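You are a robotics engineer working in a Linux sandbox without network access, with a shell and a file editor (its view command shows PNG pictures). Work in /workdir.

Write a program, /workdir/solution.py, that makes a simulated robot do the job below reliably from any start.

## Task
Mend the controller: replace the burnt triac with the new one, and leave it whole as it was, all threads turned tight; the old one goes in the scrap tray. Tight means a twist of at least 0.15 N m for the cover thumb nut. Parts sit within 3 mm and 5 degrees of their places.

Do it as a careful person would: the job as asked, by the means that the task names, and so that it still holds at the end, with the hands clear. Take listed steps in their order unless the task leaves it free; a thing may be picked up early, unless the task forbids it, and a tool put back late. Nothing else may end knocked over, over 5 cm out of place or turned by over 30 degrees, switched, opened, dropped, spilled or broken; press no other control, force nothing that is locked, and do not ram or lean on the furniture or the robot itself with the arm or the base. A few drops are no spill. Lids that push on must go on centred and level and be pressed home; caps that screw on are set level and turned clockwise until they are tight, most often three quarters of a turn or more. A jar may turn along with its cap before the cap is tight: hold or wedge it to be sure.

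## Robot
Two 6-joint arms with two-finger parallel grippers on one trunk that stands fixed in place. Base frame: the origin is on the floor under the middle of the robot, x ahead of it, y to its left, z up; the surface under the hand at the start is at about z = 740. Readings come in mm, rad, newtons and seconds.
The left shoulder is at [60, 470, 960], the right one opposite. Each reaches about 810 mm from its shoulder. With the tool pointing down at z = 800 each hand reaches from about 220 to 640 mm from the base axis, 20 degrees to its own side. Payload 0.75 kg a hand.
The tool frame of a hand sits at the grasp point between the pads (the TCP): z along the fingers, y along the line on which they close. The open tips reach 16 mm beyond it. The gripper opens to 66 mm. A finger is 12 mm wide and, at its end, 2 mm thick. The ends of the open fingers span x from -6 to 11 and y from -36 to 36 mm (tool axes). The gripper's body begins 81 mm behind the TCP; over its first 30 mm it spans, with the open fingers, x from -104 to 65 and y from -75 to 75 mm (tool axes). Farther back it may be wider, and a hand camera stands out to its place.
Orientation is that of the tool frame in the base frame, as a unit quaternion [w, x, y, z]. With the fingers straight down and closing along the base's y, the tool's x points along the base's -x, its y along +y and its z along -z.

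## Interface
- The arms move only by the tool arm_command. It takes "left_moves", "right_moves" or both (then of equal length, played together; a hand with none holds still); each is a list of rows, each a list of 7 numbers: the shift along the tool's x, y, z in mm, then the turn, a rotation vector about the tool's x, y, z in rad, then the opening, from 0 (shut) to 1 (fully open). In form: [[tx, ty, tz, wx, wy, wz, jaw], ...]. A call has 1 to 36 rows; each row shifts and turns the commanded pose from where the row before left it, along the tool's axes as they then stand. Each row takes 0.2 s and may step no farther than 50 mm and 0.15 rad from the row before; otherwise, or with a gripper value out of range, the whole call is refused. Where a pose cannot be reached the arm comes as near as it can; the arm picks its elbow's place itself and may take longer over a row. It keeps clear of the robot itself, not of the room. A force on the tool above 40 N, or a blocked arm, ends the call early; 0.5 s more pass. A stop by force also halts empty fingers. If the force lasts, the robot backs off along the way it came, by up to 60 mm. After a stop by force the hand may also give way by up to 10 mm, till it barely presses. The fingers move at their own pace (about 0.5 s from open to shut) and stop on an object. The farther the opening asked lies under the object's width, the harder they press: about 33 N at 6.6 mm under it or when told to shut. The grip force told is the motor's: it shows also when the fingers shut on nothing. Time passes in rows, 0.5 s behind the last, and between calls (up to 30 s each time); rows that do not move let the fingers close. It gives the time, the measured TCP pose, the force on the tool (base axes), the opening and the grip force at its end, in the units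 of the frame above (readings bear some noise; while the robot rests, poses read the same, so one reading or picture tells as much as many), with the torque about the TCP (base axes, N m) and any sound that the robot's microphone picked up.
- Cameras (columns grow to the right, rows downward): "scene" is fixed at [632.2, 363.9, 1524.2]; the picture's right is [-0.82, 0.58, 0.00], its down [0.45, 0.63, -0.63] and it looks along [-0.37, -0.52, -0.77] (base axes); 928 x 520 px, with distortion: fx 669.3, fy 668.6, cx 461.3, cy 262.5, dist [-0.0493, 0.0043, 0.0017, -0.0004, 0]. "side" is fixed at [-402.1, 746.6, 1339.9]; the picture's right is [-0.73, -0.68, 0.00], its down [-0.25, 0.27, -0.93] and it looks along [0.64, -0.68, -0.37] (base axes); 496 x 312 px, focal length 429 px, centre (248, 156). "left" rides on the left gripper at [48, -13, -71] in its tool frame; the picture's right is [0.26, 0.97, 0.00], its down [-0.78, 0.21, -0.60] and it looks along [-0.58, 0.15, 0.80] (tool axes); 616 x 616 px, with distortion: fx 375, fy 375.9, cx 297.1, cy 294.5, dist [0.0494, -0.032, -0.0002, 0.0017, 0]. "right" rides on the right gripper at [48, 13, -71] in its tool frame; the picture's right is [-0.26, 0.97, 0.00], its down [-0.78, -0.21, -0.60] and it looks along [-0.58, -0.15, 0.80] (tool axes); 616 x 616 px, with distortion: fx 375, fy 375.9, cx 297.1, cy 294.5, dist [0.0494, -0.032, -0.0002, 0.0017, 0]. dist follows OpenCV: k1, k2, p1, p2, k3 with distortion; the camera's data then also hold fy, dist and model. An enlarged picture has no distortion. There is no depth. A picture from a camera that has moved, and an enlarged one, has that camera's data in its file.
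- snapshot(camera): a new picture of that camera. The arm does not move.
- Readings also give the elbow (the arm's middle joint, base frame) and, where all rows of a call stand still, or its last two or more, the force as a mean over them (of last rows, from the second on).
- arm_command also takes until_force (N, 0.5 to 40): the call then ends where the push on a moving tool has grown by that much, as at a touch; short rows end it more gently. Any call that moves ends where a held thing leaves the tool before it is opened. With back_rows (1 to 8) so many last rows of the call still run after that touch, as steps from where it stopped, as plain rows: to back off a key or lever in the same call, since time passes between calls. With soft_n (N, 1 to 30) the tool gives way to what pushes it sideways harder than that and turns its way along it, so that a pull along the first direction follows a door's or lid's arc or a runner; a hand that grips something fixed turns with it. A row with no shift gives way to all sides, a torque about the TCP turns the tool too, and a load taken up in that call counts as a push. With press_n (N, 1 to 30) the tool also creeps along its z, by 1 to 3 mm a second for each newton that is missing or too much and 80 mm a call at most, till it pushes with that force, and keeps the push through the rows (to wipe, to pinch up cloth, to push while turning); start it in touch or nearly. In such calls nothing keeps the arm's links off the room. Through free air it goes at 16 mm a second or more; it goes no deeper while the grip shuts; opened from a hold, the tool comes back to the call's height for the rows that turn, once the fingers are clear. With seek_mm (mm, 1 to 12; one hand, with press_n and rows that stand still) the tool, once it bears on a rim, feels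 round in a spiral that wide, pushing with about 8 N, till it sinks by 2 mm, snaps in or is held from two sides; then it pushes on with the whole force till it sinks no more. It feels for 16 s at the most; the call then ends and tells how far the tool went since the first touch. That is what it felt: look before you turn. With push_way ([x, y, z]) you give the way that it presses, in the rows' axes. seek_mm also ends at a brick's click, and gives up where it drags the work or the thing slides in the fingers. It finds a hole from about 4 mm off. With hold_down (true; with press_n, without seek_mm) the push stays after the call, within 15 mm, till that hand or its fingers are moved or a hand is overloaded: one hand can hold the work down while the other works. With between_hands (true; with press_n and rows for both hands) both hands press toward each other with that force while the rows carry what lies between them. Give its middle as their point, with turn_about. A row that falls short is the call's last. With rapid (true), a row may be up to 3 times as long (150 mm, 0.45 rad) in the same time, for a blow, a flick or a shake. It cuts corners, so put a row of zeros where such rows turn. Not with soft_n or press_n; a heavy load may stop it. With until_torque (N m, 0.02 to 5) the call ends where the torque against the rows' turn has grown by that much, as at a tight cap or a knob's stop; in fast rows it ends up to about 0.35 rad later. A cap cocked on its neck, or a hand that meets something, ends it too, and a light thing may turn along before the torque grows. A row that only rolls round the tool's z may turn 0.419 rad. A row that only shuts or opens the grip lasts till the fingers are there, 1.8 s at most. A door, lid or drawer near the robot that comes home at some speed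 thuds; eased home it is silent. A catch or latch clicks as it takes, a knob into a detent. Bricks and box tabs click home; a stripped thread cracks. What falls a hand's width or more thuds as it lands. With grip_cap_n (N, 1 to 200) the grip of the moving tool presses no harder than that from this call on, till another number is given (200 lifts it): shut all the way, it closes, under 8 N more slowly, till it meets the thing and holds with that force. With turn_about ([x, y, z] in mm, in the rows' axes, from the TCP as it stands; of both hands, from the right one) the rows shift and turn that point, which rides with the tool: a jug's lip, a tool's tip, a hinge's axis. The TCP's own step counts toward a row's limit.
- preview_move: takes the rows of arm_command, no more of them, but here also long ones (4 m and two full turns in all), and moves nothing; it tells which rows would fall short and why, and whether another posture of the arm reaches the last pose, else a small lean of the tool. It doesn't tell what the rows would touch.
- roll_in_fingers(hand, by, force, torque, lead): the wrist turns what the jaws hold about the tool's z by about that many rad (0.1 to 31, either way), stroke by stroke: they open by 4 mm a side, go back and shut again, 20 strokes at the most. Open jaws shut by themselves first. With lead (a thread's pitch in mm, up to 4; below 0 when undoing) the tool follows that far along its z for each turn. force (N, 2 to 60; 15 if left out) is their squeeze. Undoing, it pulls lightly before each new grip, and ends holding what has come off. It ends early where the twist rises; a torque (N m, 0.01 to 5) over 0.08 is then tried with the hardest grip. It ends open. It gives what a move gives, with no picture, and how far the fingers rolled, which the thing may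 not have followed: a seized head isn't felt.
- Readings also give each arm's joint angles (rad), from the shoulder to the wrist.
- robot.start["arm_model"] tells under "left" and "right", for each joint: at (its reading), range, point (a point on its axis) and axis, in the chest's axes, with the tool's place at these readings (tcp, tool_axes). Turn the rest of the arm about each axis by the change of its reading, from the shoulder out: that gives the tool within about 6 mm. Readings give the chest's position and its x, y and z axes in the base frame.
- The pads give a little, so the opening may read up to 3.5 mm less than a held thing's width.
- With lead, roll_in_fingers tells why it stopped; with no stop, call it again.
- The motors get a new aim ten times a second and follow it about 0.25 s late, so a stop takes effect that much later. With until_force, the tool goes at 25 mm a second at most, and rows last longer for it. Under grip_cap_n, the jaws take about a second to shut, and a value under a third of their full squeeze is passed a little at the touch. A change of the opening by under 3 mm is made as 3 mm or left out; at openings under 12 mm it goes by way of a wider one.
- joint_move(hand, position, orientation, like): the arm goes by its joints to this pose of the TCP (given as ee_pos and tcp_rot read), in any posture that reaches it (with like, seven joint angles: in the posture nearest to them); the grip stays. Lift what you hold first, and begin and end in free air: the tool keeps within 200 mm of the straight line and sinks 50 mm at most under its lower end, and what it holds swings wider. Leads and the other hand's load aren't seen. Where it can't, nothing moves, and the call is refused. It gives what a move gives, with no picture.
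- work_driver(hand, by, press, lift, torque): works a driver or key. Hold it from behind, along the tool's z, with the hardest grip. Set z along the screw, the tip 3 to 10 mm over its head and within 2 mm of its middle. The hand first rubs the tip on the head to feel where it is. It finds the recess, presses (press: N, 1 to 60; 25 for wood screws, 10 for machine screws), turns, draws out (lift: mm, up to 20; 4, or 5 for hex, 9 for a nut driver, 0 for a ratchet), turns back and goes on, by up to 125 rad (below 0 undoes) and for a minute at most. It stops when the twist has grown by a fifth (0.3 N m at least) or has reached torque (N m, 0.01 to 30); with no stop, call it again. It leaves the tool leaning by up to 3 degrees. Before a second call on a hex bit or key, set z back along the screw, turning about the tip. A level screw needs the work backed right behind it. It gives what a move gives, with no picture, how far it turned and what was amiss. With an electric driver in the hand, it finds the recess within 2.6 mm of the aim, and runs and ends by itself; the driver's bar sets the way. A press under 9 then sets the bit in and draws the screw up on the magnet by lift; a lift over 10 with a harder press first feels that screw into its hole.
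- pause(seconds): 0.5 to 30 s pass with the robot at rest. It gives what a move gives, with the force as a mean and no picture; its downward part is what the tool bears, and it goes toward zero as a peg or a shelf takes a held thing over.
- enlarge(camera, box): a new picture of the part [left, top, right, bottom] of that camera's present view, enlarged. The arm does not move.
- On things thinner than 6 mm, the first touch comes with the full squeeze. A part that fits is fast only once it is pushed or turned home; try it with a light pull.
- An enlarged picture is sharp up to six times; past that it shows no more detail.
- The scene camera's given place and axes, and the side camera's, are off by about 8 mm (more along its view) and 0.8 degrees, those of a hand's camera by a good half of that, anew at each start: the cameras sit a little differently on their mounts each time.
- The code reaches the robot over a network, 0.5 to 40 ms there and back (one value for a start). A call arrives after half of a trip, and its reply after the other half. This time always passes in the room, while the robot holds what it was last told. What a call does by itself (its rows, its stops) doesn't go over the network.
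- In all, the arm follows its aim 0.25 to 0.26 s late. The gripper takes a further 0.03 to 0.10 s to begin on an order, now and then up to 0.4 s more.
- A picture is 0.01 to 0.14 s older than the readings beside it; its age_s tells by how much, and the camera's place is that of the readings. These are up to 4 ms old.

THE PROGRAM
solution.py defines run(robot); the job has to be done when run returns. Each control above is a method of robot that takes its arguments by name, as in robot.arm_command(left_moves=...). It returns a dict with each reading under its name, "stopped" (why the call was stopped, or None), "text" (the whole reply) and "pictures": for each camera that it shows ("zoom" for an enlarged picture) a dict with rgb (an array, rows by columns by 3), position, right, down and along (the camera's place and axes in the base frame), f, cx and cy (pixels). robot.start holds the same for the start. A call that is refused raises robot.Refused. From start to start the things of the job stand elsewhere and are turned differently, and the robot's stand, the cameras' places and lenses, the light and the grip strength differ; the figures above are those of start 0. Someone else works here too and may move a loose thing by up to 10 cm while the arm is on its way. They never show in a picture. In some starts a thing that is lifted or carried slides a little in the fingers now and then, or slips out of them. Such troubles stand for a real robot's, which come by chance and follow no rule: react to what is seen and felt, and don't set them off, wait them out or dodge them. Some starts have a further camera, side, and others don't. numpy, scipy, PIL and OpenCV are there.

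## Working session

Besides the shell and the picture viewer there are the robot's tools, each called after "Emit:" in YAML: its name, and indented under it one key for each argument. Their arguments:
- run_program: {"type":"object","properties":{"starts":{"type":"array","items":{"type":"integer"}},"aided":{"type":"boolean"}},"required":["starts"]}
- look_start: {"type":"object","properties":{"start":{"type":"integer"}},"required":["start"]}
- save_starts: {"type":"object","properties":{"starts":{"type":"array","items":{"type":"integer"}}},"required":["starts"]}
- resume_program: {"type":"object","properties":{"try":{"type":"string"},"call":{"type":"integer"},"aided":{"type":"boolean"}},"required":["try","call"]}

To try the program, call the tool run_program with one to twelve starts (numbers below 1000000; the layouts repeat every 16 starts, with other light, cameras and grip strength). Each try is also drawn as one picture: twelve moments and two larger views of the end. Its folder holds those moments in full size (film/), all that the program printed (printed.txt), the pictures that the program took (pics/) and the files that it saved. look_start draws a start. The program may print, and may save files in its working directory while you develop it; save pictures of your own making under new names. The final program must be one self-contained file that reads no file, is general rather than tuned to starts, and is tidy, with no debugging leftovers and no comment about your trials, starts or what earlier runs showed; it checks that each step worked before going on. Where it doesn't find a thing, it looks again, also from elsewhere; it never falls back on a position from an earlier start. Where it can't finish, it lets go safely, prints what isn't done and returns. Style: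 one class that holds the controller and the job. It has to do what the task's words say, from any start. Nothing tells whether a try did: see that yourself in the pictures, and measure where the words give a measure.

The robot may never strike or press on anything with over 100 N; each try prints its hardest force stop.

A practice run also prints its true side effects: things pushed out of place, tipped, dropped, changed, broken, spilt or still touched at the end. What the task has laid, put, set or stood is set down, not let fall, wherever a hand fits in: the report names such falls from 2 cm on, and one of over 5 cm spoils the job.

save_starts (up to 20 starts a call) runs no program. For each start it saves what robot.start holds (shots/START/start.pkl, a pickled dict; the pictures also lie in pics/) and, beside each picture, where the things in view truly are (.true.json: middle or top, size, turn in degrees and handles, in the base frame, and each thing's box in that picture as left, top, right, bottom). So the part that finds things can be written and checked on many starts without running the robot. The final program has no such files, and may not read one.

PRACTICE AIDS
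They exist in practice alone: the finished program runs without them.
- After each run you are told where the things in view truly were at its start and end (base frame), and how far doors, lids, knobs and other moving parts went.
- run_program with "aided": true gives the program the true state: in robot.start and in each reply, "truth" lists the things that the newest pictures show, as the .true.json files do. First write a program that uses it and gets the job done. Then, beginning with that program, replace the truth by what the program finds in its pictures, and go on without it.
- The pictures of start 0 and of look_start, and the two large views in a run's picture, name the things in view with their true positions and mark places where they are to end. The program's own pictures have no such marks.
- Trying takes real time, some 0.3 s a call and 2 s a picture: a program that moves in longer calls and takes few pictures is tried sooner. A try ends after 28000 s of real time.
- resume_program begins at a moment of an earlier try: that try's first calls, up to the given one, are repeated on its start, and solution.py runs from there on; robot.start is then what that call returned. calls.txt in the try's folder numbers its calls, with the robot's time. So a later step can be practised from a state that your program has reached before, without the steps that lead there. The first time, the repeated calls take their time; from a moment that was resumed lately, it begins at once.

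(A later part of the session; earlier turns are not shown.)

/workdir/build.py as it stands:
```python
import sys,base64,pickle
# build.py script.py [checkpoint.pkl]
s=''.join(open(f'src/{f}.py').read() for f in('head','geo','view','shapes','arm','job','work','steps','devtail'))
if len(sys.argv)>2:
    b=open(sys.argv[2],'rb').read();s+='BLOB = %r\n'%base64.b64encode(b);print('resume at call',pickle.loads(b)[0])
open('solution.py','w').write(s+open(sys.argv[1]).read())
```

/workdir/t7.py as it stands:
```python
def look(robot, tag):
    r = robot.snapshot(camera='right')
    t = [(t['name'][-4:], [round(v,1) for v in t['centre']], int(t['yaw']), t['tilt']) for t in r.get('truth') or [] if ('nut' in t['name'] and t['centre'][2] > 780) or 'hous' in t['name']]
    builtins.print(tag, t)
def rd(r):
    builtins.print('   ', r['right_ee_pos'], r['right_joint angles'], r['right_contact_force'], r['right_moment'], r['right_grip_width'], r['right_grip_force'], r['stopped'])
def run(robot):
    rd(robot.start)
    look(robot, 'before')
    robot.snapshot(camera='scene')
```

```bash
cd /workdir; python3 build.py t7.py; cat src/arm.py; cat src/job.py
```

```text
# ---------------------------------------------------------------- arm model

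DOWN = np.diag([-1.0, 1.0, -1.0])
WRIST_REACH = 599.0                             # shoulder to wrist, with the elbow still bent
SERVO_BAND = np.array([4.3, 12.5, 5.5, 2.2, 3.0, 6.5]) / 1000      # friction, as joint lag in rad
SERVO_SCATTER = np.array([1.0, 2.0, 2.0, 1.0, 1.2, 2.5]) / 1000
SERVO_STIFFNESS = np.array([150.0, 260.0, 260.0, 46.0, 95.0, 15.0])  # N m per rad


def make_arm(side, start):
    model = start['arm_model'][side]
    chest = square_up(pose(start['chest position'], np.array(start['chest axes']).T))
    used = [k for k, (low, high) in enumerate(model['range']) if high > low]
    arm = SimpleNamespace(
        side=side, used=used, zero=np.array(model['at'])[used], limits=np.array(model['range'])[used],
        points=apply(chest, np.array(model['point'])[used]),
        axes=unit(np.array(model['axis'])[used] @ chest[:3, :3].T),
        tool=square_up(chest @ pose(model['tcp'], np.array(model['tool_axes']).T)),
        errors=np.zeros(12), jaw=1.0, synced=False, held=None, hold=None, width=None,
        servo=np.c_[np.zeros(6), SERVO_BAND],
        doubt=np.array([np.diag([0.005, 0.3 * band]) ** 2 for band in SERVO_BAND]))
    arm.spin = np.sign(arm.axes[5] @ arm.tool[:3, 2])
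    take_readings(arm, start)
    arm.aim = arm.read.copy()
    arm.lens = make_view(start['pictures'][side])
    arm.told_mount = inverse(arm.read) @ arm.lens.told
    arm.mount = arm.told_mount
    return arm


def take_readings(arm, reply):
    arm.q = np.array(reply[arm.side + '_joint angles'])[arm.used]
    arm.read = pose(reply[arm.side + '_ee_pos'], chain(arm, arm.q)[0][:3, :3])
    arm.opening = reply[arm.side + '_grip_width']
    arm.force = np.array(reply[arm.side + '_contact_force'])
    arm.moment = np.array(reply[arm.side + '_moment'])


def chain(arm, q):
    """Tool pose, joint axes and points on them, at these joint angles."""
    R, t = np.eye(3), np.zeros(3)
    axes, points = np.empty((6, 3)), np.empty((6, 3))
    for k in range(6):
        axes[k], points[k] = R @ arm.axes[k], R @ arm.points[k] + t
        turn = rot(arm.axes[k] * (q[k] - arm.zero[k]))
        t = t + R @ (arm.points[k] - turn @ arm.points[k])
        R = R @ turn
    return pose(t, R) @ arm.tool, axes, points


def jacobian(arm, q):
    T, axes, points = chain(arm, q)
    return np.vstack([np.cross(axes, T[:3, 3] - points).T, axes.T])


def true_pose(arm, q, errors=None):
    """Where the tool is at these readings, given the joints' offsets and the shoulder's misplacement."""
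    errors = arm.errors if errors is None else errors
    return pose(arm.points[1]) @ twist(errors[6:]) @ pose(-arm.points[1]) @ chain(arm, q + errors[:6])[0]


def corrected(arm, read):
    """The true pose that goes with a read pose near the present one."""
    return true_pose(arm, arm.q) @ inverse(chain(arm, arm.q)[0]) @ read


def pose_gap(A, B):
    """Shift and turn (base axes) from pose A to pose B."""
    return np.r_[B[:3, 3] - A[:3, 3], rotvec(B[:3, :3] @ A[:3, :3].T)]


def solve(arm, T, q):
    """Readings at which the tool is truly at T, or as near as the arm gets."""
    q = np.array(q, float)
    weight = np.array([1, 1, 1, 100, 100, 100.0])
    low, high = arm.limits[:, 0] + 0.03, arm.limits[:, 1] - 0.03
    low[2] = 0.36
    for _ in range(40):
        J = jacobian(arm, q + arm.errors[:6]) * weight[:, None]
        gap = pose_gap(true_pose(arm, q), T) * weight
        step = np.linalg.solve(J.T @ J + 2 * np.eye(6), J.T @ gap)
        stuck = ((q <= low) & (step < 0)) | ((q >= high) & (step > 0))
        if stuck.any():
            J[:, stuck] = 0
            step = np.linalg.solve(J.T @ J + 2 * np.eye(6), J.T @ gap)
        q = np.clip(q + step * min(1, 0.25 / max(np.abs(step).max(), 1e-9)), low, high)
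        if np.abs(step).max() < 1e-4:
            break
    return q


def posture(arm, T):
    """Rough readings for a pose, with the elbow up and the wrist not flipped."""
    T = within_reach(arm, T)
    wrist = apply(T @ inverse(arm.tool), arm.points[4])
    q = np.array([arm.zero[0], 0.5, 1.3, 0, 1.2, 0])
    for _ in range(12):
        _, axes, points = chain(arm, q)
        J = np.cross(axes[:3], points[4] - points[:3]).T
        q[:3] += np.clip(np.linalg.solve(J.T @ J + 500 * np.eye(3), J.T @ (wrist - points[4])), -0.4, 0.4)
    tool, axes, points = chain(arm, q)
    forearm = axes[3] * np.sign(axes[3] @ (points[4] - points[2]))
    bend, wanted = np.cross(forearm, tool[:3, 2]), np.cross(forearm, T[:3, 2])
    q[3] = np.arctan2(np.cross(bend, wanted) @ axes[3], bend @ wanted)
    q[4] = np.arccos(np.clip(forearm @ T[:3, 2], -1, 1))
    q[5] = arm.spin * yaw_of(inverse(chain(arm, q)[0]) @ T)
    return q


def sag(arm, q):
    """How far the joints come to rest beyond their aim, under the arm's own weight."""
    T, _, points = chain(arm, q)
    shoulder, elbow = points[1], points[2]
    hand = 0.75 * points[4] + 0.25 * T[:3, 3]
    out = unit((points[4] - shoulder) * [1, 1, 0])
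    weight = np.array([0, 0.036 * (hand - shoulder) @ out + 0.018 * (elbow - shoulder) @ out,
                       0.044 * (hand - elbow) @ out, 0, -2, 0]) / 1000
    return weight + arm.servo[:, 0]


def learn_servo(arm, lag, ways):
    """Update each joint's resting offset and friction from its lag after a move through free air."""
    for k in np.flatnonzero(np.abs(ways) > 0.99):
        h = np.array([1.0, -ways[k]])
        doubt = arm.doubt[k] + np.diag([0.0008, 0.0002]) ** 2
        gain = doubt @ h / (h @ doubt @ h + 0.003 ** 2)
        arm.servo[k] += gain * np.clip(lag[k], -0.015, 0.015)
        arm.servo[k, 1] = np.clip(arm.servo[k, 1], 0.3 * SERVO_BAND[k], 2.5 * SERVO_BAND[k])
        arm.doubt[k] = doubt - np.outer(gain, h @ doubt)


def best_change(arm, gap, weight, unweight, point):
    """Joint changes that close a small gap, leaving out the joints whose scatter would do more harm than good."""
    T, axes, points = chain(arm, arm.q)
    J = np.vstack([np.cross(axes, apply(T, point) - points).T, axes.T]) * weight[:, None]
    gap = gap / unweight * weight
    options = []
    for bits in range(64):
        used = (bits >> np.arange(6)) % 2 > 0
        change = np.zeros(6)
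        change[used] = np.linalg.solve(J[:, used].T @ J[:, used] + 100 * np.eye(used.sum()), J[:, used].T @ gap)
        options.append((np.sum((gap - J @ change) ** 2) + np.sum((J * SERVO_SCATTER * used) ** 2), change))
    return min(options, key=lambda option: option[0])[1]


def within_reach(arm, T, pivot=None, spare=0.0):
    """The pose T, leaned outward about a point as far as it takes for the arm to reach it."""
    pivot = T[:3, 3] if pivot is None else pivot
    shoulder = arm.points[1] + arm.errors[6:9]
    wrist = apply(inverse(arm.tool), arm.points[4])
    axis = unit(np.cross((T[:3, 3] - shoulder) * [1, 1, 0], UP))
    for lean in np.arange(0, 1.0, 0.005):
        leaned = pose(pivot, rot(axis * lean)) @ pose(-pivot) @ T
        if np.linalg.norm(apply(leaned, wrist) - shoulder) <= WRIST_REACH - spare:
            break
    return leaned


def path(arm, start, goal, step=35.0, turn=0.125):
    """Poses along a straight line, with the wrist rolling the way that its range allows."""
    roll = arm.spin * (posture(arm, goal)[5] - posture(arm, start)[5])
    gap = pose_gap(start, goal @ flat(0 * UP, -roll))
    count = int(max(np.linalg.norm(gap[:3]) / step, np.linalg.norm(gap[3:] + roll * start[:3, 2]) / turn)) + 1
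    return [pose(start[:3, 3] + gap[:3] * share, rot(gap[3:] * share) @ start[:3, :3] @ rot(UP * roll * share))
            for share in np.arange(1, count + 1) / count]


def spare_reach(arm, T):
    """How much farther the wrist could go from the shoulder."""
    wrist = apply(T @ inverse(arm.tool), arm.points[4])
    return WRIST_REACH - np.linalg.norm(wrist - arm.points[1] - arm.errors[6:9])


def tips_at(p, yaw=0.0, lean=0.0, x=3.6):
    """Tool pose with the fingertips at p, turned by yaw, and leaned about the line on which they close:
    above 0 with the camera uppermost. x is the tips' place along the tool's x."""
    return tool_at(p, yaw) @ pose(0 * UP, rot([0, lean, 0])) @ pose([-x, 0, -TIP])


def tool_at(p, yaw=0.0, lean=(0, 0, 0)):
    """Tool pose with the fingers down, turned by yaw, then leaned by a rotation vector."""
    return pose(p, rot(lean) @ rot(UP * yaw) @ DOWN)


# The tool's pose in the frame of the part that it holds.
KNOB_PULL = tips_at(-3.4 * UP, -np.pi / 2, 0.4, 3)
KNOB_GRASP = tips_at(-2.5 * UP)
NUT_GRASP = tips_at(-2.5 * UP, np.pi / 2, 0, 1)
COVER_GRASP = tips_at(-2.4 * UP, np.pi / 2)
TRIAC_GRASP = tips_at(2 * UP, np.pi / 2, 0.6)


QUARTER_TURN = 1.38                            # how far a part is tipped in the hand; it settles the rest
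ROUND_TURNS = (0, -0.4, 0.4, -0.8, 0.8, -1.2, 1.2, -1.6, 1.6)      # how a grasp on a round thing may be turned
class Mender:
    """Replaces the controller's triac."""

    def __init__(self, robot):
        self.robot = robot
        self.left, self.right = (make_arm(side, robot.start) for side in ('left', 'right'))
        self.troubles = (RuntimeError, ValueError, cv2.error, robot.Refused)
        self.reply = robot.start  # LOG
        self.level = 751.0          # height of the mat, until it is measured
        self.box = None             # the controller's pose
        self.margin = 0.0           # how far off that pose may be
        self.home = None            # where it stood
        self.place = None           # where it is worked on
        self.mat = None
        self.lookouts = [(330, -90), (390, -60), (290, -10), (390, -170), (290, -200), (350, 30)]
        self.heard = ''
        self.make_things()

    def make_things(self):
        rests = [(0, 0, 0), (0, -np.pi / 2, 0), (0, np.pi, 0), (np.pi / 2, 0, 0)]
        tilts = [(pitch, roll, 0) for pitch in (0, -0.25, 0.25) for roll in (0, -0.3, 0.3, -0.6, 0.6)]
        self.cover = make_thing('cover', moved(cover_outline, pose(-COVER_MIDDLE * UP)), [*COVER_HALF, COVER_THICK / 2],
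                                is_brass, COVER_MIDDLE * UP, 1, tilts)
        self.knob = make_thing('knob', knob_outline, [17, 17, 9.5], is_black, [0, SHAFT, KNOB_MIDDLE], 0, rests[:3])
        self.nuts = [make_thing(name, nut_outline, [12, 12, 6.5], is_brass, [0, y, COVER_TOP + 6.5], 0, rests[:3])
                     for name, y in zip(('right nut', 'left nut'), STUDS)]
        socket = [0, SOCKET, SEAT + TRIAC_HALF[2]]
        self.old = make_thing('burnt triac', burnt_outline, TRIAC_HALF, is_burnt, socket, 2, rests)
        self.new = make_thing('new triac', triac_outline, TRIAC_HALF, is_blue, socket, 2, rests)
        self.new.fitted = False
        self.tray = make_thing('tray', tray_outline, TRAY_HALF, is_orange, None, 2)
        self.things = [self.cover, self.knob, *self.nuts, self.old, self.new, self.tray]

    # ------------------------------------------------------------ moving

    def call(self, name, **arguments):
        reply = getattr(self.robot, name)(**arguments)
        if 'left_ee_pos' in reply:
            self.reply = reply  # LOG
            self.heard += ''.join(line for line in reply['text'].splitlines() if line.startswith('heard'))
            take_readings(self.left, reply)
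            take_readings(self.right, reply)
        return reply

    def tool(self, arm):
        return corrected(arm, arm.read)

    def play(self, arm, aims, jaws=None, **options):
        """Send the arm's aim through these poses. Gives why it was stopped, or None."""
        rows, poses = [], []
        last = arm.aim
        for aim, jaw in zip(aims, jaws or [arm.jaw] * len(aims)):
            step = inverse(last) @ aim
            turn = rotvec(step[:3, :3])
            rolling = np.abs(np.r_[step[:3, 3], turn[:2]]).max() < 1e-7
            most = 0.41 if rolling else 0.148
            count = int(max(np.linalg.norm(step[:3, 3]) / 49.5, np.linalg.norm(turn) / most)) + 1
            for k in range(1, count + 1):
                between = last @ pose(step[:3, 3] * k / count, rot(turn * k / count))
                shift = inverse(poses[-1] if poses else arm.aim) @ between
                rows.append([round(float(v), 6) for v in (*shift[:3, 3], *(turn / count), jaw)])
                poses.append(between)
            last = aim
        for k in range(0, len(rows), 36):
            reply = self.call('arm_command', **{arm.side + '_moves': rows[k:k + 36]}, **options)
            arm.aim, arm.jaw = square_up(poses[k:k + 36][-1]), rows[k:k + 36][-1][6]
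            if reply['stopped']:
                self.lose_aim(arm)
            if arm.held and (arm.opening < arm.width - 5 or 'left the tool' in (reply['stopped'] or '')):
                self.lose_hold(arm)
            if reply['stopped']:
                return reply['stopped']
        return None

    def lose_hold(self, arm):
        thing, arm.held = arm.held, None
        thing.pose, thing.missing = self.tool(arm) @ arm.hold, True
        raise RuntimeError('the %s has slipped out of the fingers' % thing.name)

    def lose_aim(self, arm):
        """The robot has changed the arm's aim by itself: estimate it from the readings."""
        arm.aim, arm.synced = chain(arm, arm.q - sag(arm, arm.q))[0], False

    def sync(self, arm):
        """Set the arm's aim to a known pose close to where the arm is. Only in free air."""
        if not arm.synced:
            aim = chain(arm, arm.q - sag(arm, arm.q))[0]
            x, y, z, w = Rotation.from_matrix(aim[:3, :3]).as_quat()
            with suppress(self.robot.Refused):
                self.call('joint_move', hand=arm.side, position=[float(v) for v in aim[:3, 3]],
                          orientation=[float(v) for v in (w, x, y, z)])
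                arm.aim, arm.synced = aim, True

    def aim_for(self, arm, q, ways, push=None):
        """The aim that holds the joints at q, moving these ways against friction and pushing with a force (N)."""
        q_aim = q - sag(arm, q) + arm.servo[:, 1] * ways
        if push is not None:
            q_aim = q_aim + jacobian(arm, q)[:3].T @ push / 1000 / SERVO_STIFFNESS
        return chain(arm, q_aim)[0]

    def move(self, arm, *goals, step=35.0, turn=0.125, opening=None, free=True):
        """Take the tool along straight lines through true poses, with sag and friction allowed for."""
        if opening is not None:
            arm.jaw = float(np.clip(opening / FULL_OPENING, 0, 1))
        q, ways, aims = arm.q, np.zeros(6), []
        for start, goal in zip((self.tool(arm),) + goals, goals):
            for T in path(arm, start, goal, step, turn):
                before, q = q, solve(arm, within_reach(arm, T, spare=-2), q)
                ways = np.clip(ways + (q - before) / 0.002, -1, 1)
                aims.append(self.aim_for(arm, q, ways))
        stopped = self.play(arm, aims)
        if stopped:
            raise RuntimeError('the %s hand was stopped: %s' % (arm.side, stopped))
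        if free:
            short = np.linalg.norm((self.tool(arm) - true_pose(arm, q))[:3, 3])
< truncated lines 310-334 >
...00])

    def bear(self, arm, goal, push=(0, 0, 0), rows=3, **options):
        """Aim at a true pose close by, with a force (N, base axes) on top of what it takes to get there."""
        q = solve(arm, goal, arm.q)
        ways = np.clip((q - arm.q) / 0.001, -1, 1)
        return self.play(arm, [self.aim_for(arm, arm.q + (q - arm.q) * min(1, k / max(rows - 1, 1)), ways,
                                            np.array(push) * min(1, k / max(rows - 1, 1)))
                               for k in range(1, rows + 1)], **options)

    def relax(self, arm):
        """Aim at where the arm is, so that it presses on nothing."""
        self.play(arm, [self.aim_for(arm, arm.q, np.zeros(6))] * 2)

    def roll(self, arm, by, step=0.4, **options):
        """Turn the wrist alone, about the tool's z."""
        count = int(abs(by) / step) + 1
        return self.play(arm, [arm.aim @ flat(0 * UP, by * k / count) for k in range(1, count + 1)], **options)

    def grip(self, arm, opening):
        arm.jaw = float(np.clip(opening / FULL_OPENING, 0, 1))
        self.play(arm, [arm.aim])

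    def rise(self, arm, height, step=12.0):
        self.move(arm, raised(self.tool(arm), height), step=step, free=False)

    def feel_in(self, arm):
        """Press down lightly and feel round until the held part sinks into its place."""
        self.play(arm, [arm.aim] * 2, press_n=10, seek_mm=3, push_way=[float(v) for v in -self.tool(arm)[2, :3]])
        self.lose_aim(arm)

    # ------------------------------------------------------------ keeping clear

    def obstacles(self, but=()):
        """Boxes (pose, half sizes) round all that stands on the table."""
        if self.mat is None:
            return [(pose([500, 0, self.level]), [500, 600, 100])]
        boxes = [(self.box @ pose([x, y, top / 2]), [a + self.margin, b + self.margin, top / 2])
                 for x, y, a, b, top in self.controller_blocks() if 'housing' not in but]
        boxes += [(self.mat @ pose([x, y, STRIP_TOP / 2]), [30, 5, STRIP_TOP / 2]) for x, y in STRIPS]
        leaflet = self.mat @ pose([150, 0, -10], rot([0, 0.3, 0])) @ pose([50, 0, 140]), [50, 260, 140]
        stand = pose([0, 0, 700]), [150, 600, 145]
        loose = [(thing.pose, thing.half) for thing in self.things
                 if thing.pose is not None and not thing.fitted and not thing.missing and thing.name not in but
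                 and thing is not self.left.held and thing is not self.right.held]
        return boxes + [leaflet, stand] + loose

    def controller_blocks(self):
        """The controller as it now is, in upright blocks: middle, half sizes and height."""
        blocks = [(0, SHAFT, 17, 17, 65) if self.knob.fitted else (0, SHAFT, 3, 3, SHAFT_TOP)]
        blocks += [(0, y, 12, 12, 57.2) if nut.fitted else (0, y, 4, 4, STUD_TOP) for y, nut in zip(STUDS, self.nuts)]
        if self.cover.fitted:
            return blocks + [(0, 0, 29, 78, COVER_TOP), (0, 0, 8, 87, 26)]
        blocks += [(side * 27.5, 0, 1.5, 78, RIM_TOP) for side in (-1, 1)]
        blocks += [(0, side * 80, 29, 5, RIM_TOP) for side in (-1, 1)]
        socket = SEAT + 2 * TRIAC_HALF[2] if self.old.fitted or self.new.fitted else SOCKET_TOP
        return blocks + [(0, 0, 29, 78, SEAT), (0, SHAFT, 12, 12, 24), (0, SOCKET, 11, 17.5, socket)]

    def room(self, points, but=()):
        return min(box_distance(points, T, np.array(half)) for T, half in self.obstacles(but))

    def clearance(self, arm, poses, opening=None, but=()):
        """How near the hand and its load come to anything, at these poses of the tool."""
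        points = hand_points(arm.opening if opening is None else opening)
        if arm.held:
            points = np.vstack([points, apply(arm.hold, box_points(arm.held.half, 12))])
        return self.room(np.vstack([apply(T, points) for T in poses]), but)

    def travel(self, arm, goal, opening=None):
        """Go to a pose over all that is in the way, and no higher than that takes."""
        start = self.tool(arm)
        wide = max(arm.opening, opening or 0)
        enough = np.clip(self.clearance(arm, [start, goal], wide) - 1, 3, 14)
        low, high = sorted([start[2, 3], goal[2, 3]])
        for height in np.r_[low, np.arange(low + 15, high + 200, 15)]:
            stops = [raised(T, max(height - T[2, 3], 0)) for T in (start, goal)]
            poses = path(arm, *stops, 12, 0.15)
            lowest = min(apply(T, HAND_BODY)[:, 2].min() for T in poses)
            if self.clearance(arm, poses, wide) > (enough if height == low else 14) and lowest > self.level + 10:
                break
        if stops[0][2, 3] > start[2, 3] and not arm.synced:
            self.move(arm, stops[0], free=False)
        self.sync(arm)
        way = [T for T, end in zip(stops, (self.tool(arm), goal)) if T[2, 3] > end[2, 3] + 4]
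        self.move(arm, *way, goal, opening=opening)

    def withdraw(self, arm):
        self.travel(arm, tool_at([330, 230 if arm is self.left else -270, self.level + 220]))

    # ------------------------------------------------------------ looking

    def look(self, arm, around=None, width=None):
        """A picture from the hand, enlarged about a point of the base frame if one is given."""
        if around is None:
            view = arm.lens = make_view(self.call('snapshot', camera=arm.side)['pictures'][arm.side])
        else:
            point = apply(inverse(self.tool(arm) @ arm.mount), around)
            half = np.clip(0.5 * width / point[2] * arm.lens.f[0], 55, arm.lens.size.min() / 2)
            middle = np.clip(project(arm.lens, point), half, arm.lens.size - half)
            box = [int(v) for v in (*(middle - half), *(middle + half))]
            view = make_view(self.call('enlarge', camera=arm.side, box=box)['pictures']['zoom'])
        view.tool = corrected(arm, view.told @ inverse(arm.told_mount))
        view.pose = view.tool @ arm.mount
        view.opening = arm.opening
        self.hide_fingers(arm, view)
        view.clear = view.hidden
        if arm.held:
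            load = apply(inverse(arm.mount) @ arm.hold, corners(arm.held.half + 2))
            view.hidden = view.hidden + hull_mask(view, load)
        return view

    def hide_fingers(self, arm, view):
        view.hidden = sum(hull_mask(view, apply(inverse(arm.mount), finger_hull(side, view.opening)), 5)
                          for side in (-1, 1))

    def calibrate_camera(self, arm):
        """Find how the camera sits on the hand, from the fingertips at two openings."""
        views = []
        for opening in (40, FULL_OPENING):
            self.grip(arm, opening)
            views.append(self.look(arm, apply(self.tool(arm), [4, 0, TIP]), 105))
            views[-1].hidden = 0 * views[-1].hidden
        fingers = [(view, finger_outline(side, view.opening)) for view in views for side in (-1, 1)]
        mount = arm.told_mount
        for reach in (90, 30):
            tips = [(view, rows[8, :3], project(view, apply(inverse(mount), rows[8, :3]))
                     + best_shifts(view, rows, inverse(mount), reach)[0][1]) for view, rows in fingers]
            shift = least_squares(lambda x: np.concatenate([
                project(view, apply(inverse(pose(x) @ mount), tip)) - uv for view, tip, uv in tips]),
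                np.zeros(3), loss='soft_l1', f_scale=3).x
            mount = pose(shift) @ mount

        def seat(x):
            return pose(arm.told_mount[:3, 3] + x[:3], rot(x[3:]) @ arm.told_mount[:3, :3])

        parts = [(view, lambda eye, rows=rows: rows, lambda x: inverse(seat(x))) for view, rows in fingers]
        x, seen = fit_outlines(parts, np.r_[mount[:3, 3] - arm.told_mount[:3, 3], 0, 0, 0],
                               lambda x: x / [2, 2, 2, 0.003, 0.003, 0.003], (12, 8, 5, 3, 2, 2))
        log('camera', arm.side, x[:3], x[3:] * 1000, np.array(seen)[:, 0])
        if min(fit for fit, _ in seen) < 0.5:
            return False
        arm.mount = seat(x)
        return True

    def controller_outline(self, eye):
        if not self.cover.fitted:
            return housing_outline(eye)
        return closed_outline(eye) if all(t.fitted for t in [self.knob, *self.nuts]) else cover_outline(eye)

    def spot_controller(self, view):
        """The controller's pose in a wide view, or None."""
        a, b, light, green = colours(view)
        guesses = [] if self.box is None else [self.box]
        hull = np.zeros_like(view.hidden)
        patches = blobs(green & (view.hidden == 0), 400)
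        if patches:
            cv2.fillConvexPoly(hull, cv2.convexHull(np.vstack(patches[:3]).astype(np.int32)), 1)
        for patch in blobs((cv2.dilate(hull, np.ones((25, 25))) > 0) & is_cream(a, b, light), 200)[:4]:
            middle, short, long, yaw = footprint(on_level(view, patch, self.level + COVER_TOP))
            if 35 < short < 110 and 100 < long < 210:
                guesses += [flat([*middle, self.level], yaw + turn) for turn in (0, np.pi)]
        sightings = [locate(view, self.controller_outline, guess, [30, 30, 30, .04, .04, .1], 24,
                            (-0.12, -0.06, 0, 0.06, 0.12), (0.94, 1, 1.06), COVER_TOP * UP) for guess in guesses]
        for found in sightings: log('controller?', found.fit, found.seen, found.pose[:3, 3], yaw_of(found.pose))
        best = max(sightings, key=lambda found: found.fit * min(found.seen, 0.5), default=None)
        return best.pose if best and best.fit > 0.72 and best.seen > 0.6 else None

    def find_controller(self):
        """Look for the controller from one lookout after another. Gives the view that shows it, and its pose there."""
        arm = self.right
        for x, y in self.lookouts:
            self.travel(arm, within_reach(arm, tool_at([x, y, self.level + 250]), spare=15))
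            view = self.look(arm)
            found = self.spot_controller(view)
            if found is not None:
                self.place_controller(flat([*apply(found, COVER_TOP * UP)[:2], self.level], yaw_of(found)))
                return view, found
        raise RuntimeError('the controller is not to be found')

    def place_controller(self, box):
        self.box = box
        for thing in self.things:
            if thing.fitted:
                thing.pose = box @ thing.seat

    def see_workplace(self, view, rough):
        """Fit the closed controller and the mat together. Gives the controller's pose as this view has it."""
        found = locate(view, closed_outline, self.box, [12, 12, 12, .03, .03, .05], 50 if rough else 24,
                       (-0.05, 0, 0.05) if rough else (0,), (0.95, 1, 1.05) if rough else (1,), COVER_TOP * UP)
        if found.fit < 0.5 or found.seen < 0.5:
            return None
        T = inverse(view.pose) @ found.pose
        mat = inverse(self.box) @ self.mat
        parts = [(view, closed_outline, lambda x: T @ twist(x)),
                 (view, mat_outline, lambda x: T @ twist(x) @ mat @ flat([x[6], x[7], 0], x[8]))]
        x, seen = fit_outlines(parts, np.zeros(9), lambda x: x / [9, 9, 9, .05, .05, .05, .3, .3, .002],
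                               (10, 6, 4, 3, 2, 2))
        log('workplace', np.ravel(seen), x[6:])
        if seen[1][0] > 0.6:
            self.mat = self.mat @ flat([x[6], x[7], 0], x[8])
        return found.pose @ twist(x) if seen[0][0] > 0.7 else None

    def calibrate_arm(self, arm, stations, fix_box):
        """Look at the controller from several poses, and fit the arm's reading errors to what is seen."""
        sightings = []
        for offset, distance, yaw, lean in stations:
            T = tool_at(apply(self.box, np.add(offset, COVER_TOP * UP)), yaw + yaw_of(self.box), lean)
            self.move(arm, within_reach(arm, T @ pose(-distance * UP), spare=15))
            view = self.look(arm)
            box = self.see_workplace(view, len(sightings) < 2)
            if box is None:
                continue
            read = view.told @ inverse(arm.told_mount)
            sightings.append((arm.q, inverse(chain(arm, arm.q)[0]) @ read, inverse(box) @ view.tool))
            start = self.box

            def box_at(x):
                return start if fix_box else flat(start[:3, 3] + x[12:15], yaw_of(start) + x[15])

            def residuals(x):
                gaps = [pose_gap(true_pose(arm, q, x[:12]) @ rest, box_at(x) @ tool) for q, rest, tool in sightings]
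                spread = np.r_[.012, .015, .015, .035, .025, .025, 6, 6, 6, .008, .008, .004, 50, 50, 30, .1]
                return np.r_[(np.array(gaps) / [.7, .7, .7, .005, .005, .006]).ravel(), x / spread]

            x = minimise(residuals, np.r_[arm.errors, np.zeros(4)], 3)
            arm.errors, box = x[:12], box_at(x)
            self.mat, self.box, self.level = box @ inverse(self.box) @ self.mat, box, box[2, 3]
        log('arm', arm.side, len(sightings), arm.errors * [*[1000] * 6, 1, 1, 1, 1000, 1000, 1000],
            'rms', residuals(x)[:-16].reshape(-1, 6).std(0), 'box', self.box[:3, 3], yaw_of(self.box))
        if len(sightings) < 4:
            raise RuntimeError('the %s camera does not find the controller' % arm.side)

    def survey(self):
        """Calibrate both cameras, find the controller and the mat, and calibrate both arms."""
        right, left = self.right, self.left
        for arm, y in ((left, 200), (right, -90)):
            self.sync(arm)
            for x, yaw in ((330, 0), (380, 0.6), (300, -0.6)):
                self.move(arm, tool_at([x, y, self.level + 250], yaw))
                if self.calibrate_camera(arm):
                    break
            else:
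                raise RuntimeError('the %s camera does not make out the fingertips' % arm.side)
        view, seen = self.find_controller()
        mat = locate(view, mat_outline, seen @ pose(MAT_MIDDLE), [30, 30, 1, .005, .005, .1], 60)
        log('mat', mat.fit, mat.seen, pose_gap(seen @ pose(MAT_MIDDLE), mat.pose))
        if mat.fit < 0.65:
            self.lookouts.append(self.lookouts.pop(0))
            raise RuntimeError('the mat is not round the controller')
        self.mat = self.box @ flat((inverse(seen) @ mat.pose)[:3, 3] * [1, 1, 0], yaw_of(inverse(seen) @ mat.pose))
        self.calibrate_arm(right, [((-20, -10, 0), 190, 0, (0, 0, 0)), ((-30, -60, 0), 130, -0.9, (0, 0, 0)),
                                   ((-10, 20, 0), 90, 0, (0.1, -0.1, 0)), ((-70, -40, 0), 120, 0.2, (0, -0.4, 0)),
                                   ((-40, 0, 0), 120, 1.2, (0.35, 0, 0)), ((0, -30, 0), 90, 1.5, (0, 0, 0)),
                                   ((-40, -70, 0), 130, 0.5, (-0.15, 0.1, 0))], False)
        self.withdraw(right)
        self.calibrate_arm(left, [((-30, 30, 0), 190, 0, (-0.2, -0.1, 0)), ((-70, 60, 0), 130, -0.6, (0, 0, 0)),
                                  ((-10, 40, 0), 110, 0.2, (-0.6, 0, 0)), ((-30, 30, 0), 110, -1.3, (-0.5, -0.2, 0)),
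                                  ((-60, 30, 0), 120, -0.2, (-0.1, -0.4, 0))], True)
        self.home = self.box
```

Emit:
resume_program:
  try: "051_start204"
  call: 658
  aided: true

```text
start 204: the program ran to its end; ended at 829 s after 2 calls; force stops 0; side effects: mend box was pushed out of place; picture: runs/055_start204/film.png
truly, at the start (base frame, mm): cream cover middle [444.0, -47.0, 790.0], turned -90.0 degrees; triac middle [304.0, 71.0, 759.0], turned -17.0 degrees; cover thumb nut middle [444.0, 19.0, 801.0], turned -90.0 degrees; cover thumb nut middle [444.0, -113.0, 801.0], turned -90.0 degrees; black controller knob middle [444.0, -73.0, 807.0], turned -90.0 degrees; scrap tray top [429.0, 139.0, 755.0], turned -85.0 degrees; scrap tray middle [429.0, 139.0, 760.0], turned -85.0 degrees; controller housing middle [444.0, -47.0, 781.0], turned -90.0 degrees; green project board middle [399.0, -47.0, 751.0], turned -90.0 degrees
truly, at the end (base frame, mm): cream cover middle [391.0, 2.0, 790.0], turned -85.0 degrees; cover thumb nut middle [418.0, -297.0, 757.0], turned 26.0 degrees; cover thumb nut middle [397.0, -64.0, 801.0], turned -35.0 degrees; black controller knob middle [354.0, -237.0, 760.0], turned -92.0 degrees; burnt triac middle [431.0, 137.0, 766.0], turned -91.0 degrees; scrap tray top [429.0, 139.0, 755.0], turned -86.0 degrees; controller housing middle [391.0, 1.0, 781.0], turned -85.0 degrees; green project board middle [400.0, -46.0, 751.0], turned -90.0 degrees; scrap tray middle [429.0, 139.0, 760.0], turned -86.0 degrees; controller leaflet middle [731.0, -40.0, 873.0], turned -95.0 degrees; blue t-shirt middle [603.0, 484.0, 786.0], its own corners (two of the hem, then the upper outer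 ends) [[561.0, 386.0, 742.0], [579.0, 418.0, 741.0], [642.0, 387.0, 770.0], [629.0, 388.0, 744.0]], the middle of its top edge [624.0, 543.0, 819.0], 12% lying open
    [377.1, -29.2, 843.8] [0.965, 0.81, 0.0, 1.035, -0.051, 1.319, -0.017] [-0.1, 0.5, -1.1] [0.04, -0.02, -0.03] 36.1 0.0 None
before [(' nut', [397.0, -64.0, 801.0], -35, 0), ('sing', [391.0, 1.0, 781.0], -85, 0)]
```

```bash
cd /workdir; ls runs/055_start204 runs/055_start204/pics runs/051_start204/pics | head -150; cat runs/051_start204/printed.txt; cat pv.py; tail -5 runs/055_start204/calls.txt; head -5 runs/051_start204/calls.txt
```

```text
runs/051_start204/pics:
000_left.json
000_left.png
000_right.json
000_right.png
000_scene.json
000_scene.png
000_side.json
000_side.png
004_zoom.json
004_zoom.png
006_zoom.json
006_zoom.png
011_zoom.json
011_zoom.png
013_zoom.json
013_zoom.png
015_right.json
015_right.png
017_right.json
017_right.png
020_right.json
020_right.png
022_right.json
022_right.png
024_right.json
024_right.png
027_right.json
027_right.png
029_right.json
029_right.png
031_right.json
031_right.png
035_left.json
035_left.png
037_left.json
037_left.png
040_left.json
040_left.png
042_left.json
042_left.png
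045_left.json
045_left.png
047_left.json
047_left.png
048_zoom.json
048_zoom.png
050_left.json
050_left.png
052_left.json
052_left.png
053_zoom.json
053_zoom.png
057_right.json
057_right.png
070_right.json
070_right.png
074_left.json
074_left.png
080_right.json
080_right.png
100_right.json
100_right.png
102_right.json
102_right.png
104_zoom.json
104_zoom.png
114_right.json
114_right.png
116_right.json
116_right.png
129_zoom.json
129_zoom.png
154_zoom.json
154_zoom.png
163_zoom.json
163_zoom.png
170_zoom.json
170_zoom.png
177_zoom.json
177_zoom.png
187_zoom.json
187_zoom.png
196_zoom.json
196_zoom.png
203_zoom.json
203_zoom.png
208_right.json
208_right.png
211_right.json
211_right.png
215_right.json
215_right.png
217_zoom.json
217_zoom.png
225_right.json
225_right.png
227_right.json
227_right.png
240_zoom.json
240_zoom.png
271_zoom.json
271_zoom.png
282_zoom.json
282_zoom.png
292_zoom.json
292_zoom.png
302_zoom.json
302_zoom.png
310_zoom.json
310_zoom.png
317_zoom.json
317_zoom.png
327_zoom.json
327_zoom.png
335_right.json
335_right.png
338_right.json
338_right.png
341_right.json
341_right.png
343_zoom.json
343_zoom.png
352_right.json
352_right.png
354_right.json
354_right.png
365_zoom.json
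365_zoom.png
375_right.json
375_right.png
388_left.json
388_left.png
398_zoom.json
398_zoom.png
405_zoom.json
405_zoom.png
407_zoom.json
407_zoom.png
414_zoom.json
414_zoom.png
415_zoom.json
415_zoom.png
417_zoom.json
417_zoom.png
425_zoom.json
425_zoom.png
432_zoom.json
432_zoom.png
440_zoom.json
The triac is replaced, and the controller is whole again.
# pv.py cols scale run:call ... -> view/a.png
from dev import *
cols,sc=int(sys.argv[1]),float(sys.argv[2]); ims=[]; cache={}
for a in sys.argv[3:]:
    r,ns=a.split(':'); r='runs/'+r.replace('_','_start')
    V=cache.setdefault(r,None) or views(r); cache[r]=V
    for n in ns.split(','):
        im=cv2.imread(V[int(n)]['file']); im=cv2.resize(im,(int(616*sc),int(616*sc*im.shape[0]/im.shape[1])),interpolation=cv2.INTER_AREA)
        cv2.putText(im,a.split(':')[0]+':'+n,(4,14),0,0.5,(0,255,255),1); ims.append(im)
grid(ims,cols)
656 827.2 s arm_command
657 828.1 s arm_command
658 829.3 s arm_command
659 829.3 s snapshot
660 829.3 s snapshot
1 0.9 s joint_move
2 1.8 s arm_command
3 2.7 s arm_command
4 2.7 s enlarge
5 3.7 s arm_command
```

View /workdir/runs/055_start204/film.png

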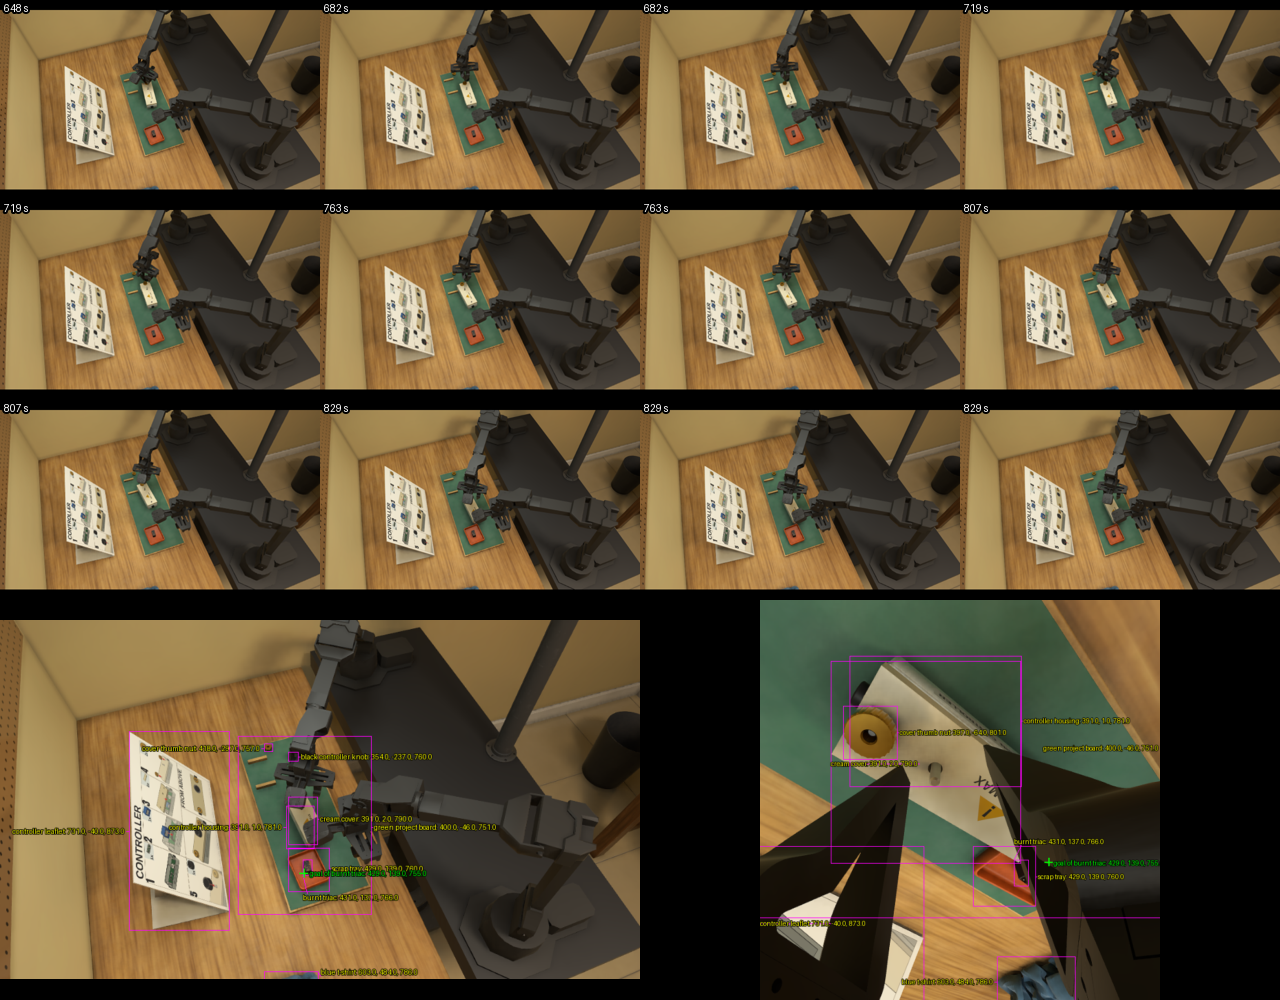

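```bash
cd /workdir; cat src/devtail.py; cat full.py; cat rep.py; grep -n "TRUTH" runs/050_start126/log.txt | tail -8 | cut -c1-700
```

```text
import pickle, base64, traceback, copy, time as _time
np.set_printoptions(precision=2, suppress=True, linewidth=200)
NCALL = [0]
def log(*a):
    with open('log.txt', 'a') as f: builtins.print('[%d]' % NCALL[0], *[('%.3f' % x if isinstance(x, float) else x) for x in a], file=f)
_call = Mender.call
def _counted(self, name, **kw):
    NCALL[0] += 1
    try:
        r = _call(self, name, **kw)
    except self.robot.Refused:
        NCALL[0] -= 1; raise
    snd = [l for l in r.get('text', '').split('\n') if 'sound' in l.lower() or 'hear' in l.lower()]
    if snd or r.get('stopped'): log('!!', (r.get('stopped') or '')[:75], snd)
    for t in r.get('truth') or []:
        TRUTH.setdefault(t['name'], []).append(t)
    return r
TRUTH = {}
Mender.call = _counted
_look = Mender.look
def _logged_look(self, arm, *a, **k):
    v = _look(self, arm, *a, **k)
    NV[0] += 1
    pickle.dump(dict(n=NCALL[0], side=arm.side, pose=v.pose, tool=v.tool, told=v.told, mount=arm.mount, opening=v.opening, box=self.box, mat=self.mat, level=self.level, held=arm.held and arm.held.name, hold=getattr(arm, 'hold', None), poses={t.name: t.pose for t in self.things}), open('views.pkl', 'ab'))
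    return v
NV = [0]
Mender.look = _logged_look
def checkpoint(m, name):
    d = {k: v for k, v in m.__dict__.items() if k not in ('robot', 'reply', 'troubles') and not callable(v)}
    for s in ('left', 'right'):
        d[s] = copy.copy(d[s]); L = d[s].lens; d[s].lens = SimpleNamespace(f=L.f, c=L.c, dist=L.dist, size=L.size)
    things = d.pop('things')
    for k in ('cover', 'knob', 'nuts', 'old', 'new', 'tray'): d.pop(k)
    d['state'] = [{k: v for k, v in t.__dict__.items() if k not in ('shape', 'colour', 'half', 'seat', 'turns', 'rests')} for t in things]
    for s in ('left', 'right'): d[s].held = d[s].held and [t.name for t in things].index(d[s].held.name) + 1
    pickle.dump((NCALL[0], d), open('ck_%s.pkl' % name, 'wb')); log('CHECKPOINT', name, 't', m.reply['time_s'])
def restore(robot, blob):
    m = Mender.__new__(Mender); NCALL[0], d = pickle.loads(base64.b64decode(blob)); m.__dict__.update(d); m.robot = robot; m.reply = robot.start
    for a in (m.left, m.right): a.spin = np.sign(a.axes[5] @ a.tool[:3, 2])
    m.troubles = (RuntimeError, ValueError, cv2.error, robot.Refused); m.make_things(); m.heard = ''; m.margin = 0.0; m.__dict__.setdefault('place', m.box); m.__dict__.setdefault('lookouts', [(330, -90), (390, -60), (290, -10), (390, -170), (290, -200), (350, 30)])
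    for t, s in zip(m.things, m.__dict__.pop('state', [])): t.__dict__.update(s)
    for a in (m.left, m.right): a.held = m.things[a.held - 1] if a.held else None
    return m
def show(m, arm, tag=''):
    T = m.tool(arm)
    log(tag, arm.side[0], 'p', T[:3, 3], 'rot', np.degrees(rotvec(T[:3, :3] @ DOWN)), 'F', arm.force, 'M', arm.moment, 'w', arm.opening, m.reply.get(arm.side + '_grip_force'), m.reply['stopped'] or '', m.reply.get('sound', ''))
def torques(m, arm, tag=''):
    qa = arm.q.copy()
    for _ in range(8):
        qa = qa + np.linalg.solve(jacobian(arm, qa), pose_gap(chain(arm, qa)[0], arm.aim))
    F = np.array(m.reply.get(arm.side + '_mean force', arm.force))
    tau = jacobian(arm, arm.q).T @ np.r_[F / 1000, arm.moment]
    log(tag, 'lag', (arm.q - qa - sag(arm, arm.q)) * 1000, 'tau', tau, 'F', F)
def truth(m, *names):
    for t in m.reply.get('truth') or []:
        if any(n in t['name'] for n in names): log('   T', t['name'], t.get('centre'), t.get('yaw'), t.get('tilt'))
_attempt = Mender.attempt
import builtins
def print(*a, **k):
    if a and str(a[0]).startswith('Trouble'):
        log('TROUBLE', a[0], [f.name for f in traceback.extract_tb(__import__('sys').exc_info()[2])][1:])
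    else: log(*a)
    builtins.print('[%d]' % NCALL[0], *a, **k)
def state(m):
    r = m.call('snapshot', camera='scene')
    if r.get('truth'): log('TRUTH', [(t['name'][:14], [int(v) for v in t['centre']], int(t['yaw']), t['tilt']) for t in r['truth'] if 'centre' in t and not any(w in t['name'] for w in ('leaflet', 'shirt')) and 200 < t['centre'][0] < 560 and abs(t['centre'][1]) < 380])
def run(robot):
    m = restore(robot, BLOB) if 'BLOB' in globals() else Mender(robot)
    first = m.__dict__.pop('next_step', 0)
    for k, (name, step) in enumerate(m.steps()):
        if k < first: continue
        log('=====', k, name)
        ok = m.attempt(step)
        state(m)
        if not ok:
            m.stand_back(); print('NOT DONE', name); return
        m.next_step = k + 1; checkpoint(m, 's%02d' % (k + 1))
    print('ALL DONE')
import re,sys,glob
for r in sorted(glob.glob('runs/%s_start*'%sys.argv[1])):
    s=open(r+'/log.txt').read(); s=re.sub(r'\n(?!\[\d)',' ',s)
    L=s.split('\n'); out=[]
    for l in L:
        if 'loosened' in l or 'still tight' in l or '] tighten' in l:
            v=[float(x) for x in re.findall(r'-?\d\.\d*',l)]
            out.append('%s%d:%.2f'%('L' if 'loosened' in l else 'S' if 'still' in l else 'T',len(v),max(v)))
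    t=[l for l in L if 'TRUTH' in l][-1]
    print(r[5:],' '.join(out), re.findall(r"thumb nu', \[.*?\], (-?\d+)",t), [l.split('rms')[1].split(']')[0][2:11] for l in L if ' arm ' in l and 'rms' in l], max([float(l.split()[2]) for l in L if '] short' in l] or [0]))
110:[335] TRUTH [('cream cover', [461, -266, 768], -90, 0), ('triac', [301, 50, 759], 62, 90), ('cover thumb nu', [323, -326, 757], -48, 0), ('cover thumb nu', [373, -267, 757], -17, 0), ('black controll', [324, -206, 760], -88, 0), ('burnt triac', [403, -74, 772], -88, 0), ('controller hou', [404, -104, 781], -88, 0), ('green project ', [399, -97, 751], -90, 0), ('scrap tray', [404, 120, 760], -109, 0)]
125:[374] TRUTH [('cream cover', [461, -266, 768], -90, 0), ('triac', [301, 50, 759], 62, 90), ('cover thumb nu', [323, -326, 757], -48, 0), ('cover thumb nu', [374, -267, 757], -16, 0), ('black controll', [324, -206, 760], -88, 0), ('burnt triac', [407, 115, 766], -88, 0), ('scrap tray', [404, 120, 760], -109, 0), ('green project ', [400, -97, 751], -90, 0), ('controller hou', [404, -104, 781], -88, 0)]
149:[438] TRUTH [('cream cover', [461, -266, 768], -90, 0), ('triac', [403, -73, 772], -89, 0), ('cover thumb nu', [323, -326, 757], -48, 0), ('cover thumb nu', [374, -267, 757], -16, 0), ('black controll', [324, -206, 760], -88, 0), ('burnt triac', [407, 115, 766], -88, 0), ('scrap tray', [404, 120, 760], -109, 0), ('controller hou', [404, -103, 781], -88, 0), ('green project ', [400, -97, 751], -90, 0)]
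166:[468] TRUTH [('cream cover', [405, -102, 790], -88, 0), ('triac', [403, -73, 772], -89, 0), ('cover thumb nu', [323, -326, 757], -48, 0), ('cover thumb nu', [374, -267, 757], -16, 0), ('black controll', [324, -206, 760], -88, 0), ('burnt triac', [407, 115, 766], -88, 0), ('controller hou', [404, -103, 781], -88, 0), ('green project ', [400, -97, 751], -90, 0), ('scrap tray', [404, 120, 760], -109, 0)]
196:[579] TRUTH [('cream cover', [406, -104, 790], -88, 0), ('triac', [405, -75, 772], -88, 0), ('cover thumb nu', [323, -326, 757], -48, 0), ('cover thumb nu', [409, -171, 801], 0, 0), ('black controll', [324, -206, 760], -88, 0), ('burnt triac', [407, 115, 766], -88, 0), ('controller hou', [406, -105, 781], -88, 0), ('green project ', [400, -97, 751], -90, 0), ('scrap tray', [404, 120, 760], -109, 0)]
226:[687] TRUTH [('cream cover', [405, -104, 790], -86, 0), ('triac', [402, -75, 772], -87, 0), ('cover thumb nu', [400, -39, 801], -35, 0), ('cover thumb nu', [409, -171, 801], 2, 0), ('black controll', [324, -206, 760], -88, 0), ('burnt triac', [407, 115, 766], -88, 0), ('controller hou', [404, -105, 781], -86, 0), ('green project ', [400, -96, 751], -90, 0), ('scrap tray', [404, 120, 760], -109, 0)]
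242:[712] TRUTH [('cream cover', [405, -104, 790], -86, 0), ('triac', [402, -75, 772], -87, 0), ('cover thumb nu', [400, -39, 801], -35, 0), ('cover thumb nu', [409, -171, 801], 2, 0), ('black controll', [406, -131, 807], -85, 0), ('burnt triac', [407, 115, 766], -88, 0), ('controller hou', [405, -105, 781], -86, 0), ('green project ', [400, -96, 751], -90, 0), ('scrap tray', [404, 120, 760], -109, 0)]
250:[729] TRUTH [('cream cover', [442, -102, 790], -90, 0), ('triac', [441, -72, 772], -90, 0), ('cover thumb nu', [441, -36, 801], -39, 0), ('cover thumb nu', [442, -168, 801], -1, 0), ('black controll', [442, -128, 807], -89, 0), ('burnt triac', [407, 115, 766], -88, 0), ('scrap tray', [404, 120, 760], -109, 0), ('controller hou', [441, -102, 781], -90, 0), ('green project ', [400, -96, 751], -90, 0)]
```

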